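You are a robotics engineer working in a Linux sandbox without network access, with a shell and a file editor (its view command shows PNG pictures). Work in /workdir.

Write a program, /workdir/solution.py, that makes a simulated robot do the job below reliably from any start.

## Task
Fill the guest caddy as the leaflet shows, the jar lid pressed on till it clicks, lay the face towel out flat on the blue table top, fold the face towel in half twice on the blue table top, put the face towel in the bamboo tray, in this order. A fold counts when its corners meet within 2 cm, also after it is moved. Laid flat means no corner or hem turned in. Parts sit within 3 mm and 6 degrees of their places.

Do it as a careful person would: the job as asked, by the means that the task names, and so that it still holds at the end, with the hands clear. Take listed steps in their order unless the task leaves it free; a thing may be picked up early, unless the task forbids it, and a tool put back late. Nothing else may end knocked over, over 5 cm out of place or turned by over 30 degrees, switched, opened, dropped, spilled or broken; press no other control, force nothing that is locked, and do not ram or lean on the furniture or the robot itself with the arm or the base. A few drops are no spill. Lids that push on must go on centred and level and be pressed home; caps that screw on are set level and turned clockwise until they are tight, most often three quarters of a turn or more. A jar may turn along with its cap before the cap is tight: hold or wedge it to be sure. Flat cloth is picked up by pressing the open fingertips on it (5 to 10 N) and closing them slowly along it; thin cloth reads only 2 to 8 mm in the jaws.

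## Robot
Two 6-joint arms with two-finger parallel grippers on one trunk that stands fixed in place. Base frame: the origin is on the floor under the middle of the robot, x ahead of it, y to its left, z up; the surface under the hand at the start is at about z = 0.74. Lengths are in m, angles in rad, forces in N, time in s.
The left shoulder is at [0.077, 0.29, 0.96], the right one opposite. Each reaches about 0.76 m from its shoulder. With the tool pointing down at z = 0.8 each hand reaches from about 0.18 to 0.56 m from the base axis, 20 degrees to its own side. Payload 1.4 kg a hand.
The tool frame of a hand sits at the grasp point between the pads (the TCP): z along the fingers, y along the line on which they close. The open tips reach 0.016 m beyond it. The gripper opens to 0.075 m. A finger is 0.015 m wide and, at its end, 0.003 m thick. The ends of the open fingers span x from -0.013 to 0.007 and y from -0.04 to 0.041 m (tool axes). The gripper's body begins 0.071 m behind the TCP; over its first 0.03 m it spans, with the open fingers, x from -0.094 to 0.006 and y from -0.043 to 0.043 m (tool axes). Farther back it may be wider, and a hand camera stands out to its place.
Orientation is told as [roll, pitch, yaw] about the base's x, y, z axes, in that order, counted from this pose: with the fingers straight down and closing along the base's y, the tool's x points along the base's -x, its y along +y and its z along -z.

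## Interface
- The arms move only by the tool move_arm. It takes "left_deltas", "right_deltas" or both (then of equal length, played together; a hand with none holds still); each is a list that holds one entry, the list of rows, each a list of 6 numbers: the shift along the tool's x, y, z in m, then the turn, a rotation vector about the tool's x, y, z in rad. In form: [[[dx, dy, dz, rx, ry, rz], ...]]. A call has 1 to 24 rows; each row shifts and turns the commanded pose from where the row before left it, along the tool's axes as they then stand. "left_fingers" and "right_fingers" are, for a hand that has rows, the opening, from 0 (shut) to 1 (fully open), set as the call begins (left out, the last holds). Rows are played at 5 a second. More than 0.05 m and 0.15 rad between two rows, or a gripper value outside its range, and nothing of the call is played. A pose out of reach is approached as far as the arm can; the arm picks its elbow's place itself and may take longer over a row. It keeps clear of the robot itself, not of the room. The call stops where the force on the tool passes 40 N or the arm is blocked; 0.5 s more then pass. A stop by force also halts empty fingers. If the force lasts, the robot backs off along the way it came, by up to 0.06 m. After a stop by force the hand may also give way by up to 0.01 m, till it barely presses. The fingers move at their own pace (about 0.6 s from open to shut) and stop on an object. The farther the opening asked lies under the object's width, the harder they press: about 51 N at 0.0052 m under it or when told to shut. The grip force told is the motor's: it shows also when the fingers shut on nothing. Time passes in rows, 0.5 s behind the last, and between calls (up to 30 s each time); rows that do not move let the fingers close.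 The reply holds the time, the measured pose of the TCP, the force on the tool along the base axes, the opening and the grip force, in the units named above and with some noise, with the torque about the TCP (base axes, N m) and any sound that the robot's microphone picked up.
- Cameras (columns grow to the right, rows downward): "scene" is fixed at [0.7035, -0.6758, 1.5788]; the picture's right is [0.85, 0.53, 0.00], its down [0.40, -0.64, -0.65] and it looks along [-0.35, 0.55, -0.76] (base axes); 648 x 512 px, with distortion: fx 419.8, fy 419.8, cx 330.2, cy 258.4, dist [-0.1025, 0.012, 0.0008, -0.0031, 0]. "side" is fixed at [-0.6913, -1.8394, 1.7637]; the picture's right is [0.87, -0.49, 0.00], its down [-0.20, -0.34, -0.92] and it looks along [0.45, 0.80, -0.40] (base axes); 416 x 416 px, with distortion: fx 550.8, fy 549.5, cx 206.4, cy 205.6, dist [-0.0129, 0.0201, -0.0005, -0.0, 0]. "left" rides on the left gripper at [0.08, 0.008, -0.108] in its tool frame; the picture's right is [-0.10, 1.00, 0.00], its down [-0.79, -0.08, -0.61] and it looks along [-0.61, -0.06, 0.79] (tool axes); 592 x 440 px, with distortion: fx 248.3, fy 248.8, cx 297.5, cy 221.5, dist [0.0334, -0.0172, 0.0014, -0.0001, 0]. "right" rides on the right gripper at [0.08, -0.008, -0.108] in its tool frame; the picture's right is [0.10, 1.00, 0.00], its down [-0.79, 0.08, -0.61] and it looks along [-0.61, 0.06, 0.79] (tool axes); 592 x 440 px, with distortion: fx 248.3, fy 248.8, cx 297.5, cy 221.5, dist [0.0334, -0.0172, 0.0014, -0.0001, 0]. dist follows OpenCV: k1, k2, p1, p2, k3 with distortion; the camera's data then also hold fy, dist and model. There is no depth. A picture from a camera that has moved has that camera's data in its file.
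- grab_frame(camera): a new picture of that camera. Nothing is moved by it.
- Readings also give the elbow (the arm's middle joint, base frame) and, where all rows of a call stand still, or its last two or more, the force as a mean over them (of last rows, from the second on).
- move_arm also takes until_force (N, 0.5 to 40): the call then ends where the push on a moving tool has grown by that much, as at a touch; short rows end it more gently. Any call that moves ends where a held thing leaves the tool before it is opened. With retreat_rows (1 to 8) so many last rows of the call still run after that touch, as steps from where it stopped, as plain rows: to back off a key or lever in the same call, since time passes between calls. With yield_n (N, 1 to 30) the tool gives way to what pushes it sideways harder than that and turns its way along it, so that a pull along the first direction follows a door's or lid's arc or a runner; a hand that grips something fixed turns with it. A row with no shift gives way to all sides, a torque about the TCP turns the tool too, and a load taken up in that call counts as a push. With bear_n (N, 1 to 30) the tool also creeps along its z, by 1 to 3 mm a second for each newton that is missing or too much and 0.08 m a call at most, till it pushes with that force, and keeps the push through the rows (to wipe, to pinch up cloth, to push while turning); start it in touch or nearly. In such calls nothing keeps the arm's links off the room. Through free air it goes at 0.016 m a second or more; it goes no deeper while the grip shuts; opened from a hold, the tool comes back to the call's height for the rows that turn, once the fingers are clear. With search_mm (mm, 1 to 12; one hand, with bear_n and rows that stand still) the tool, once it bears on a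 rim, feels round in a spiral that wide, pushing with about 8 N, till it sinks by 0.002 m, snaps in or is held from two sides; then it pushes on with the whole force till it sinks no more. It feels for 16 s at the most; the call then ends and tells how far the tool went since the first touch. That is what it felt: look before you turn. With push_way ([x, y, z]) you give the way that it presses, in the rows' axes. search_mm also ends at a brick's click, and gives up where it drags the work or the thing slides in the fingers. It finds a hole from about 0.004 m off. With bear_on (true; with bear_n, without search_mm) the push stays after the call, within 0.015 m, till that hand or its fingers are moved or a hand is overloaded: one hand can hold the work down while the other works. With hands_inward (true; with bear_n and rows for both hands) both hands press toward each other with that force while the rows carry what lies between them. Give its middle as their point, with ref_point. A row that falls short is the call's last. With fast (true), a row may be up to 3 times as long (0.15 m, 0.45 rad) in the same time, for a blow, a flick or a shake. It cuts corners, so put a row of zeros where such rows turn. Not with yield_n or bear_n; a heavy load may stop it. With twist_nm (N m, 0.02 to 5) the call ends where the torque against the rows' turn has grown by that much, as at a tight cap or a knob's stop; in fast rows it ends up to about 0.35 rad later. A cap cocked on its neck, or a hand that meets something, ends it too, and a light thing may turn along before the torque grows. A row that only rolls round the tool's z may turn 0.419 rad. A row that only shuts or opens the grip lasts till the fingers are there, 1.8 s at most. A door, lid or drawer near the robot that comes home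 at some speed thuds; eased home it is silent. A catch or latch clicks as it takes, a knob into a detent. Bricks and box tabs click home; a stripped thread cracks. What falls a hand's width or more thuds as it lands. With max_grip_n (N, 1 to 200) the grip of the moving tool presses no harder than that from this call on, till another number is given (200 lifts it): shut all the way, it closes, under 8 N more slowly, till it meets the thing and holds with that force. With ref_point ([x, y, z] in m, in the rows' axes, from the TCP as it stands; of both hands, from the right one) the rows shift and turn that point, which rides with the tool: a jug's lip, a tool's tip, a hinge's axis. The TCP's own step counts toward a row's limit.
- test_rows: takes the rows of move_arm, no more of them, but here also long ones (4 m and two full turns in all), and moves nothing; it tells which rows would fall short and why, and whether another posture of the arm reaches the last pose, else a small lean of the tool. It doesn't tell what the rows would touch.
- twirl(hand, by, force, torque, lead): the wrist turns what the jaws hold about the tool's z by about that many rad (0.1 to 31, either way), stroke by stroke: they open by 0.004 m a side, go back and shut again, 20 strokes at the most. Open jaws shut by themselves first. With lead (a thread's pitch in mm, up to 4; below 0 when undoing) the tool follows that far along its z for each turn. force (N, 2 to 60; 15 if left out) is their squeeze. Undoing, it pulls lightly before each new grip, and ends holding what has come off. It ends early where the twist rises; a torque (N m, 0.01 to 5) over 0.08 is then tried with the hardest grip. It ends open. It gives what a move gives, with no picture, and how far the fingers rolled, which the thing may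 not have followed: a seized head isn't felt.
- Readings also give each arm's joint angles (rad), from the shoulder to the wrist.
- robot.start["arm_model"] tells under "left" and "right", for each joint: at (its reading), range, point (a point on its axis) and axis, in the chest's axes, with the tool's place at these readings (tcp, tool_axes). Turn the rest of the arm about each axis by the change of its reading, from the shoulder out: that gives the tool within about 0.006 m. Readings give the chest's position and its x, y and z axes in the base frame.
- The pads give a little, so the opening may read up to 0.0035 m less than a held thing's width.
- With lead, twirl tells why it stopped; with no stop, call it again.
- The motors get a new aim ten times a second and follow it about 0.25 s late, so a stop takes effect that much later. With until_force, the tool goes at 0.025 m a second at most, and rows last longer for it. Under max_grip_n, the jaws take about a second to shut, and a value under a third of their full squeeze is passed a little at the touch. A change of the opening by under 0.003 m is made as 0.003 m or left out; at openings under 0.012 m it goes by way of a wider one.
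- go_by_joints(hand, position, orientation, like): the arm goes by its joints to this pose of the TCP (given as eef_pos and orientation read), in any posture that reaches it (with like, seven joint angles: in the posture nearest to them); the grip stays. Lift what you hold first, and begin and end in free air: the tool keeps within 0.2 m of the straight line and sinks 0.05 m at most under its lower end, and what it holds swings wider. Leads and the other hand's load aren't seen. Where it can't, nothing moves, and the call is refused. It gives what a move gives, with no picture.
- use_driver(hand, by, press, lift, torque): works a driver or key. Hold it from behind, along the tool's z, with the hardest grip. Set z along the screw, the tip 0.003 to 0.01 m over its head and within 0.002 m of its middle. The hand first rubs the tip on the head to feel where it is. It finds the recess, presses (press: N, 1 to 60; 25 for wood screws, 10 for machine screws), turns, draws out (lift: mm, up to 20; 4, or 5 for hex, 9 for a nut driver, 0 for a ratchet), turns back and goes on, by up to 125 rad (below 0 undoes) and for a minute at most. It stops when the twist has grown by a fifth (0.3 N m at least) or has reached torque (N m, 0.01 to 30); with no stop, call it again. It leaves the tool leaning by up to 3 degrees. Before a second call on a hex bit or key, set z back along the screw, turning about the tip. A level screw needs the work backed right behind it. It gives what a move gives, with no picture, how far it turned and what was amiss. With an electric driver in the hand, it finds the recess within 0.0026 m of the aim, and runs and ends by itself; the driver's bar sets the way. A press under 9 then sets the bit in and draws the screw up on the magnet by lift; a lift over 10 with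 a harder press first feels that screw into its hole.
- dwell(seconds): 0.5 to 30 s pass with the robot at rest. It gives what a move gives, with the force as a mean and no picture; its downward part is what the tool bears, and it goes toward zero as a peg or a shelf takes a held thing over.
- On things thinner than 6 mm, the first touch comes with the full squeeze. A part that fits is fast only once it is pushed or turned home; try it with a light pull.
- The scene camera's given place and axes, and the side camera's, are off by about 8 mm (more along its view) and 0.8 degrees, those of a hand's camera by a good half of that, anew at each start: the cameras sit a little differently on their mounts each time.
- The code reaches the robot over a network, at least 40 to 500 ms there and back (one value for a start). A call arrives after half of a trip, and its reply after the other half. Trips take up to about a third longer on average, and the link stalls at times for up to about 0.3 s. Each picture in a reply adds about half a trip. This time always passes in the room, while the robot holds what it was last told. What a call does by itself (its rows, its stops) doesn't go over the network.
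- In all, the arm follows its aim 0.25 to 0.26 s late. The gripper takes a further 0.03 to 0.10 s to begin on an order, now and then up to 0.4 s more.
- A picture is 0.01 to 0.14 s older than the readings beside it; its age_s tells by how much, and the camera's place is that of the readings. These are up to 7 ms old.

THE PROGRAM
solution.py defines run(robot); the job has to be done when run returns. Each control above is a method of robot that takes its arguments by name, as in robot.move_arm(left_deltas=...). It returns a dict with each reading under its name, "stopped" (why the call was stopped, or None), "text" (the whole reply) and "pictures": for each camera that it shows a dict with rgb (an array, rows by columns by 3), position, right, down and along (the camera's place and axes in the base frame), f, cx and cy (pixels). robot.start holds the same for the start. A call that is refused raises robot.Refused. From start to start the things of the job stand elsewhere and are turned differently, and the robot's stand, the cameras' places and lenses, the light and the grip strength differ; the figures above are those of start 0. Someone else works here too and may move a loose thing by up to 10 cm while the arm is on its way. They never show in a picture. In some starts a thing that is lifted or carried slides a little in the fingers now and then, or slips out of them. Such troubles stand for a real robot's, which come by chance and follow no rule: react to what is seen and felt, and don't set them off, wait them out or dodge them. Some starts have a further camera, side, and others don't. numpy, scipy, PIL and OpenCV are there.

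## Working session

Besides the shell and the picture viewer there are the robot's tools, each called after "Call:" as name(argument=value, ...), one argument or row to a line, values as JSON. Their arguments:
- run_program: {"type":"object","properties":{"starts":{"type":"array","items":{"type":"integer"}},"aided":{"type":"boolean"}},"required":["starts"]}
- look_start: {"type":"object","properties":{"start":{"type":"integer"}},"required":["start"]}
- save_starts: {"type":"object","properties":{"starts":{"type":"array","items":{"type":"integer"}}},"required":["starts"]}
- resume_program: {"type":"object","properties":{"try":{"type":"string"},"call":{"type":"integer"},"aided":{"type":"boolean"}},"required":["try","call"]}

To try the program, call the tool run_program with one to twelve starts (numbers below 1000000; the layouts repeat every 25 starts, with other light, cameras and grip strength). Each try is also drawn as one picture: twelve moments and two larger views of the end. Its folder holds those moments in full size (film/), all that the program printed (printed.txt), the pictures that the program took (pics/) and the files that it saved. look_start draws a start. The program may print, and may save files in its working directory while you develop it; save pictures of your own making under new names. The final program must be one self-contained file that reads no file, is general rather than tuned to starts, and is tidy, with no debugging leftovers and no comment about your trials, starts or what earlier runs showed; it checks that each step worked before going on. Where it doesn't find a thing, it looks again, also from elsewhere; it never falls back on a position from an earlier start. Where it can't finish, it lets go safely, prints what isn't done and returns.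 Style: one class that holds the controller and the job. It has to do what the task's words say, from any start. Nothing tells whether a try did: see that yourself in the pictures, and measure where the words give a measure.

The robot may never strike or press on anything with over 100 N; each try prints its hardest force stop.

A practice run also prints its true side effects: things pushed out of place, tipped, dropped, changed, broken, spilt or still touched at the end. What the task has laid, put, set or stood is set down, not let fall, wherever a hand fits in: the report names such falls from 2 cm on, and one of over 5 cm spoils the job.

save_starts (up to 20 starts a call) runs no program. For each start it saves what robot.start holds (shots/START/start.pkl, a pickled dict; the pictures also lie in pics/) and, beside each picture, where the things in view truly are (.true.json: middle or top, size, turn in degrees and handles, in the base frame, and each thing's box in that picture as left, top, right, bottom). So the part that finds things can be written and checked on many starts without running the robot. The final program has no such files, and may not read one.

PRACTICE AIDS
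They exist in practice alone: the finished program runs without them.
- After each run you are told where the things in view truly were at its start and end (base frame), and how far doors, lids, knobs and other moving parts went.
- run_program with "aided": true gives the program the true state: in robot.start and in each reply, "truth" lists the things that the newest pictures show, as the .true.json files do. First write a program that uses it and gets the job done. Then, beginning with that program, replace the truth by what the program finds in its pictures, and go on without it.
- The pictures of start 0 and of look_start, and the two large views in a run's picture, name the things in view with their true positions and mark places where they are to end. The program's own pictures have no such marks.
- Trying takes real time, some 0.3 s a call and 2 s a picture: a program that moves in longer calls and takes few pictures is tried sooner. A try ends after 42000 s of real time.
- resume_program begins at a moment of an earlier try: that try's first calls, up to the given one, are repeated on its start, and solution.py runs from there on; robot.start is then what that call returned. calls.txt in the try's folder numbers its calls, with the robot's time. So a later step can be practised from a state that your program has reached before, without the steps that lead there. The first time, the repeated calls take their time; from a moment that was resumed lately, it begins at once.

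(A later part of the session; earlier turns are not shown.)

View /workdir/runs/091_start874/film.png

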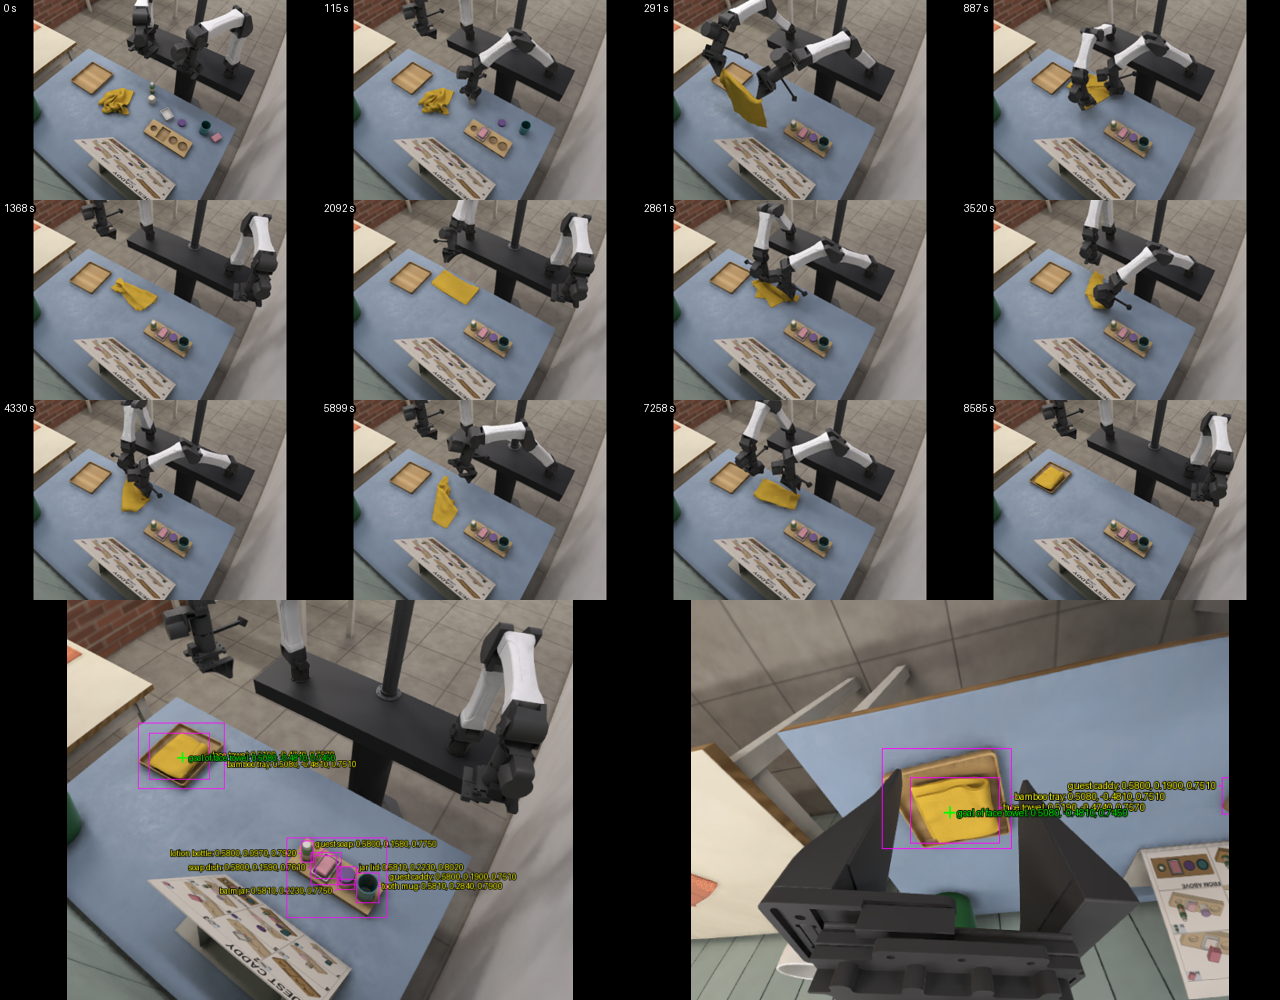

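View /workdir/runs/091_start869/film.png

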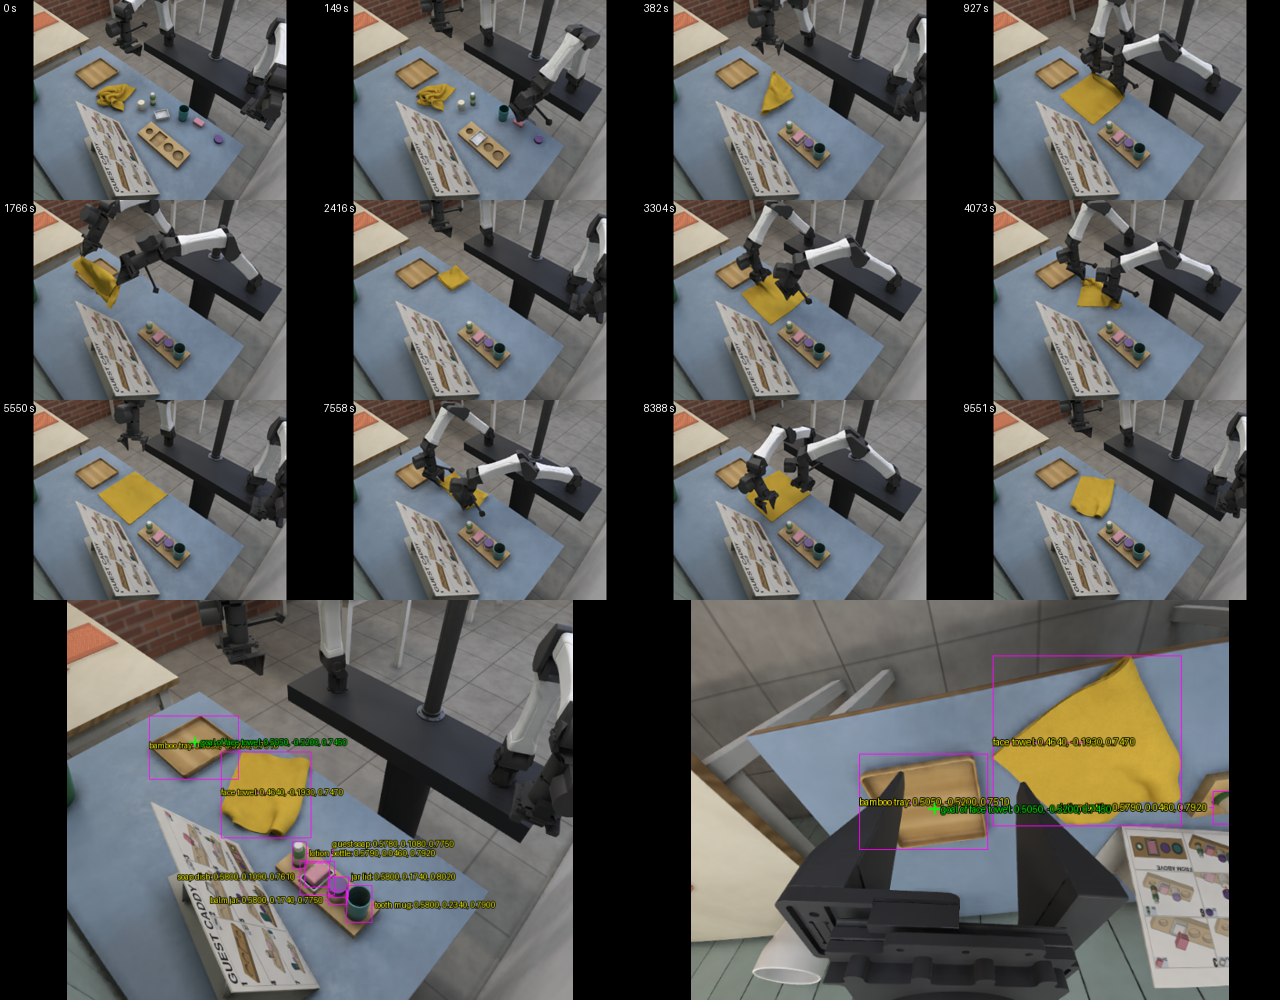

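```bash
cd /workdir && python - <<'E'
from PIL import Image, ImageDraw
starts=[870,871,872,873,875,876,877,878,879,880]
W,H=506,400
m=Image.new("RGB",(W*4,H*3))
for i,s in enumerate(starts):
    im=Image.open(f"runs/091_start{s}/film.png").convert("RGB").crop((67,600,573,1000))
    ImageDraw.Draw(im).text((6,6),str(s),fill=(255,0,0))
    m.paste(im,((i%4)*W,(i//4)*H))
m.save("dev/ends_091.png")
E
echo ---871; grep -n -i "left the tool\|thud" runs/091_start871/calls.txt | cut -c1-220
echo ---879; grep -n -i "passed its limit" runs/091_start879/calls.txt | cut -c1-220
head -5 runs/091_start874/calls.txt | cut -c1-200
for s in 869 870 871 872 873 874 875 876 877 878 879 880; do echo $s slips $(grep -c "left the tool" runs/091_start$s/printed.txt) clicks $(grep -ci click runs/091_start$s/calls.txt) thuds $(grep -ci thud runs/091_start$s/calls.txt) last: $(tail -1 runs/091_start$s/printed.txt | cut -c1-40); done; sed -n 1,60p dev/rp.py
```

```text
---871
---879
1 2.2 s move_arm
2 2.5 s grab_frame
3 3.0 s grab_frame
4 6.4 s move_arm
5 6.6 s grab_frame
869 slips 2 clicks 0 thuds 0 last: Giving up: the towel is not folded and i
870 slips 0 clicks 0 thuds 0 last: The job is done.
871 slips 2 clicks 0 thuds 0 last: The job is done.
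872 slips 0 clicks 0 thuds 0 last: The job is done.
873 slips 0 clicks 0 thuds 0 last: The job is done.
874 slips 3 clicks 0 thuds 0 last: The job is done.
875 slips 0 clicks 0 thuds 0 last: The job is done.
876 slips 0 clicks 0 thuds 0 last: The job is done.
877 slips 0 clicks 0 thuds 0 last: The job is done.
878 slips 0 clicks 0 thuds 0 last: The job is done.
879 slips 1 clicks 0 thuds 0 last: The job is done.
880 slips 0 clicks 0 thuds 0 last: The job is done.
# rp.py RUN...: recalibrates the pictures of clean runs; saves the views' places
import sys,glob,json,cv2,pickle,numpy as np
from lib import *
def pics(r): return sorted((int(f.split('/')[-1].split('_')[0]),f) for f in glob.glob('/workdir/runs/'+r+'/pics/*t.json') if '000_' not in f)
def pic(f):
    j=json.load(open(f)); j['rgb']=cv2.imread(f[:-4]+'png')[...,::-1].copy(); return j
def job(r):
    s=r.split('start')[1]; rb=Fake(pickle.load(open(f'/workdir/shots/{s}/start.pkl','rb'))); J=GuestCaddyJob(rb); J.reading=dict(J.reading); return J,rb
def feed(J,rb,f,opening=.075):
    hand=f.split('_')[-1][:-5]; j=pic(f); v=make_view(j); place,axes=J.cameras[hand]
    tool=v.axes.T@axes; p=v.place-tool@place; arm=J.arms[hand]
    q=reach(arm,p,tool,-0.05)[0]; full=np.array(J.reading[hand+'_joint angles'],float); full[arm.used]=q
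    J.reading.update({hand+'_eef_pos':p,hand+'_orientation':Rotation.from_matrix(tool@DOWN.T).as_euler('xyz'),hand+'_joint angles':full,hand+'_opening':opening})
    rb.r={'pictures':{hand:j}}; rb.reading=J.reading
    return J.look(hand)
def view_of(rec):
    v=make_view(pic(rec['f'])); v.hand=rec['hand']; v.place,v.axes,v.tcp,v.tool=rec['place'],rec['axes'],rec['tcp'],rec['tool']
    balance(v,rec['table']); v.own=hand_mask(v,.075); return v
if __name__=='__main__':
  cv2.setNumThreads(1)
  for r in sys.argv[1:]:
    J,rb=job(r); out=[]; t0=time.time()
    for i,(n,f) in enumerate(pics(r)):
        if i>=8: J.fingers_seen|={'left','right'}
        v=feed(J,rb,f)
        out.append(dict(n=n,f=f,hand=v.hand,place=v.place,axes=v.axes,tcp=v.tcp,tool=v.tool,table=J.table[v.hand].copy(),lm=v.landmarks,tray=J.things.get('tray') and (J.things['tray'].p,J.things['tray'].axes)))
    pickle.dump(out,open(f'/tmp/rp_{r}.pkl','wb')); print(r,len(out),round(time.time()-t0),J.things['tray'].p,flush=True)
```

View /workdir/dev/ends_091.png

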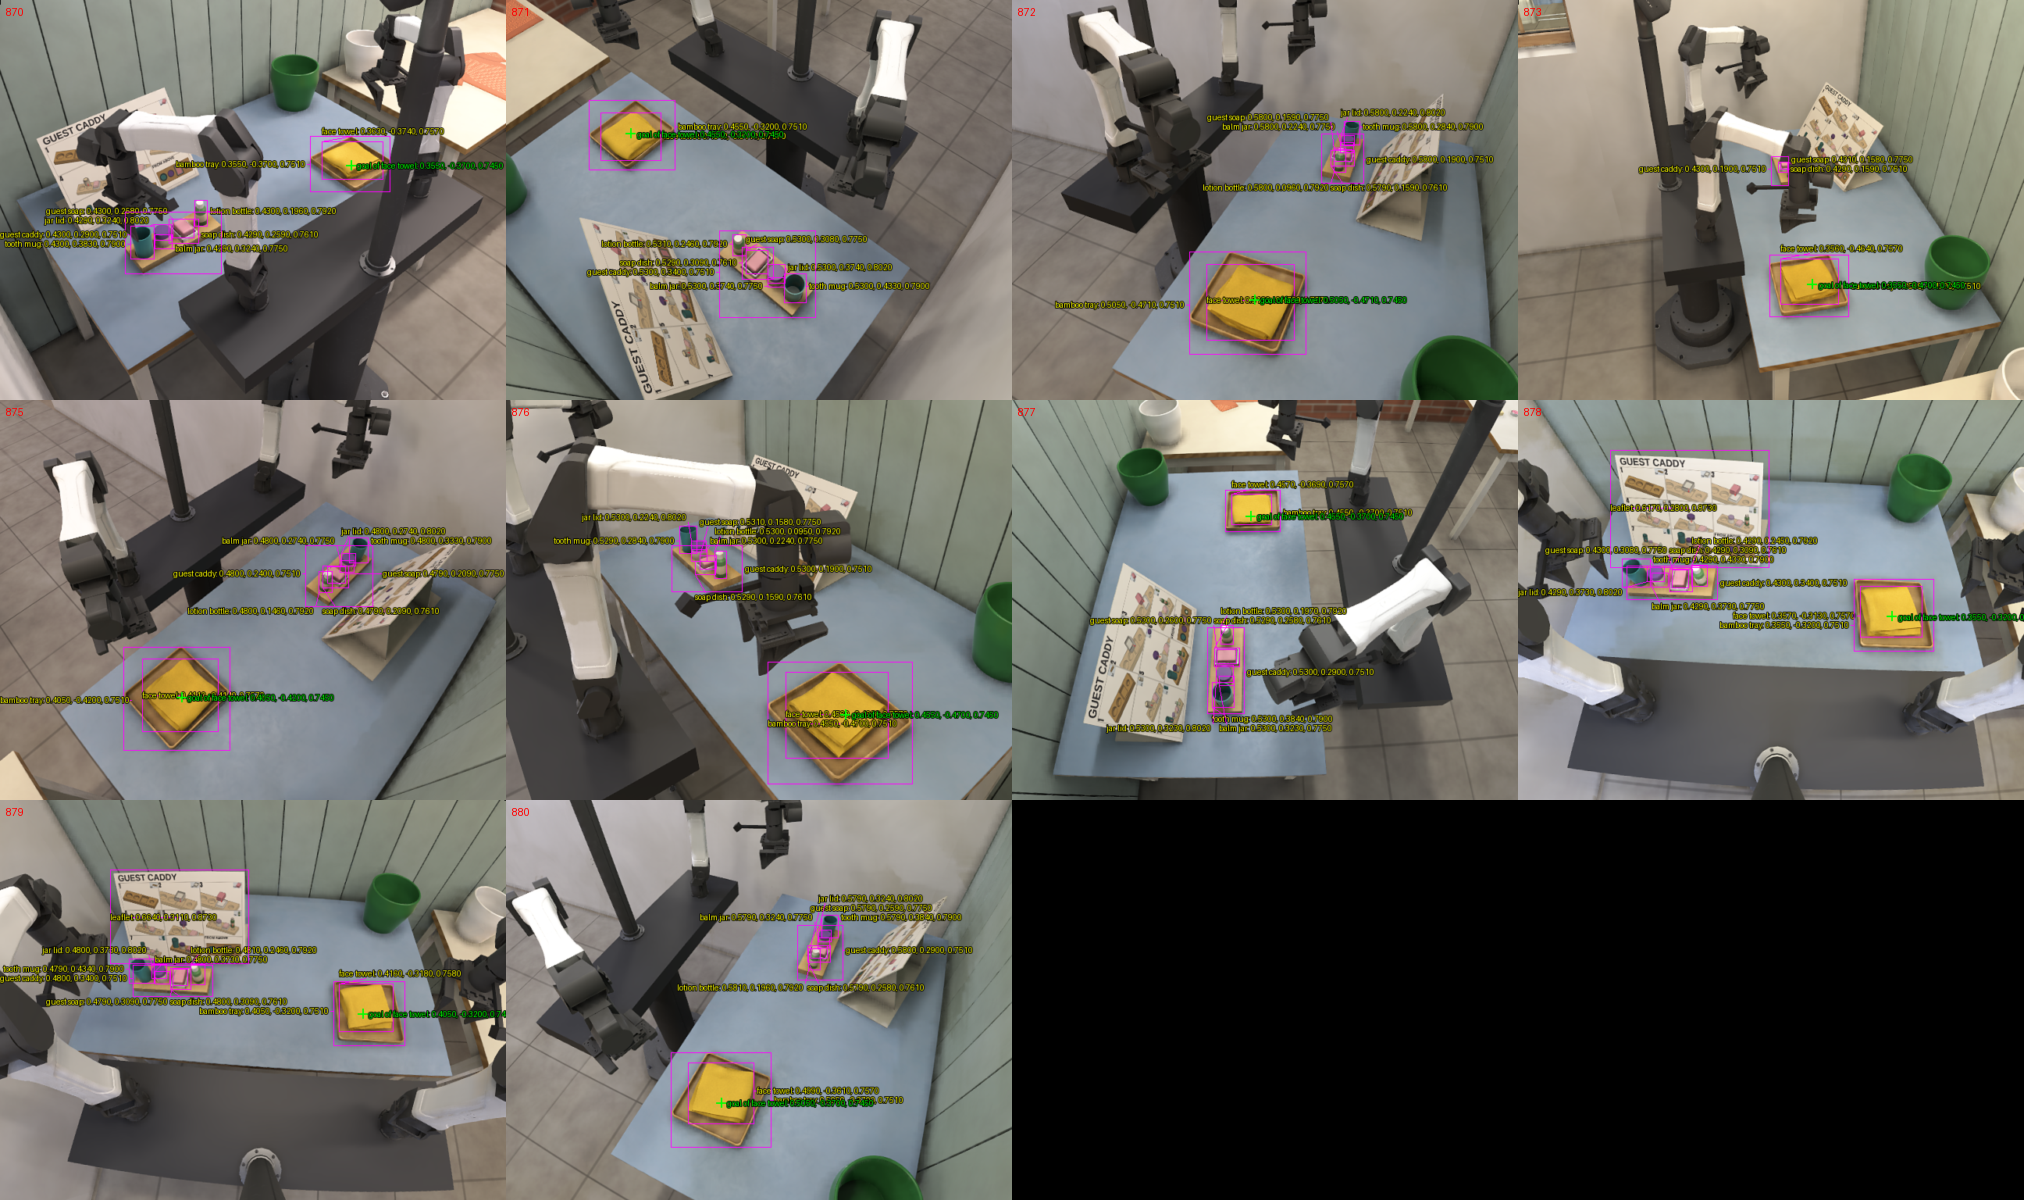

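View /workdir/runs/091_start871/film.png

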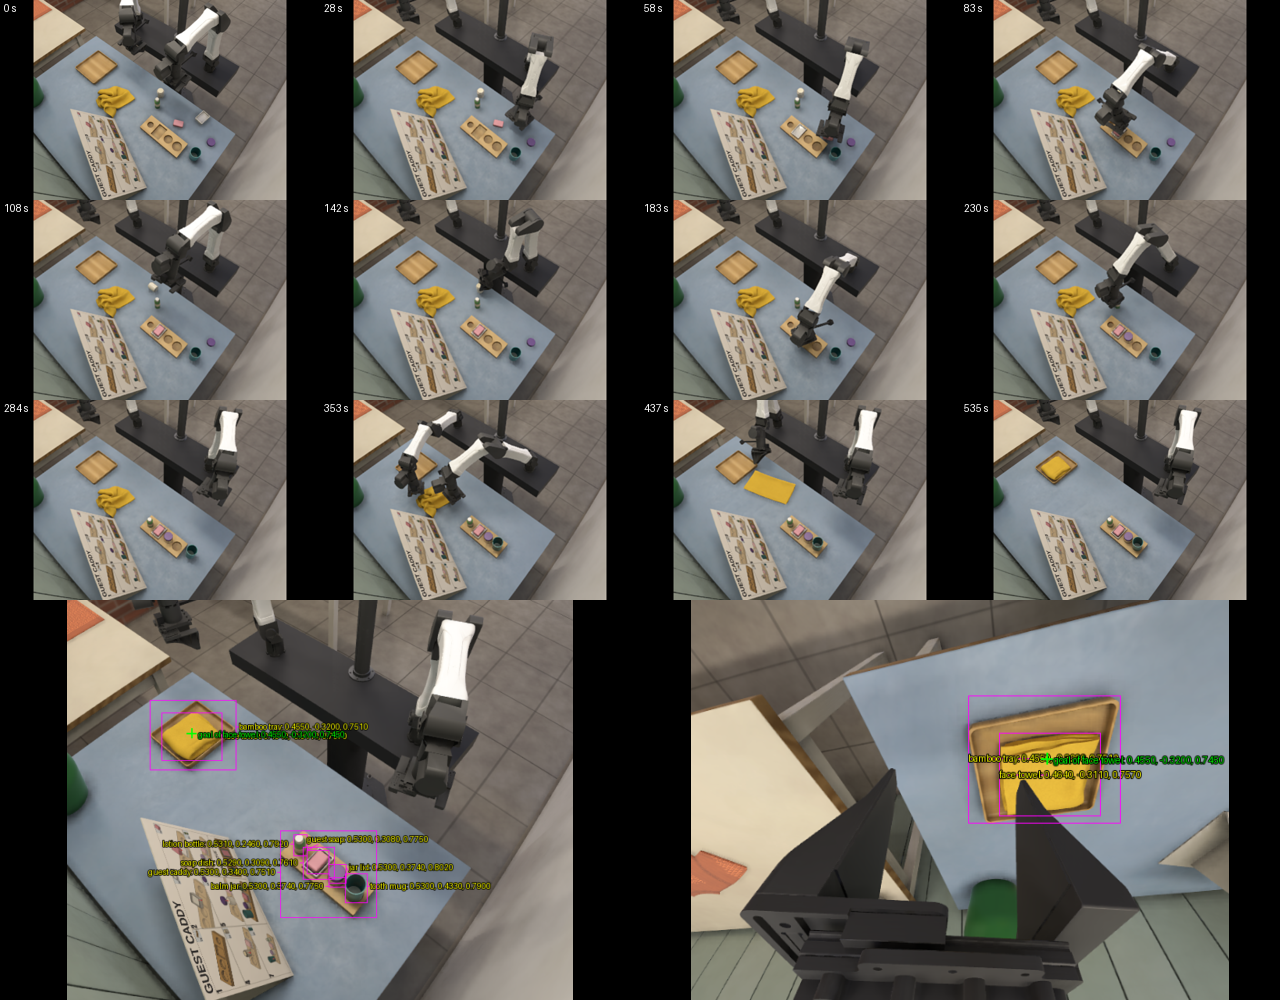

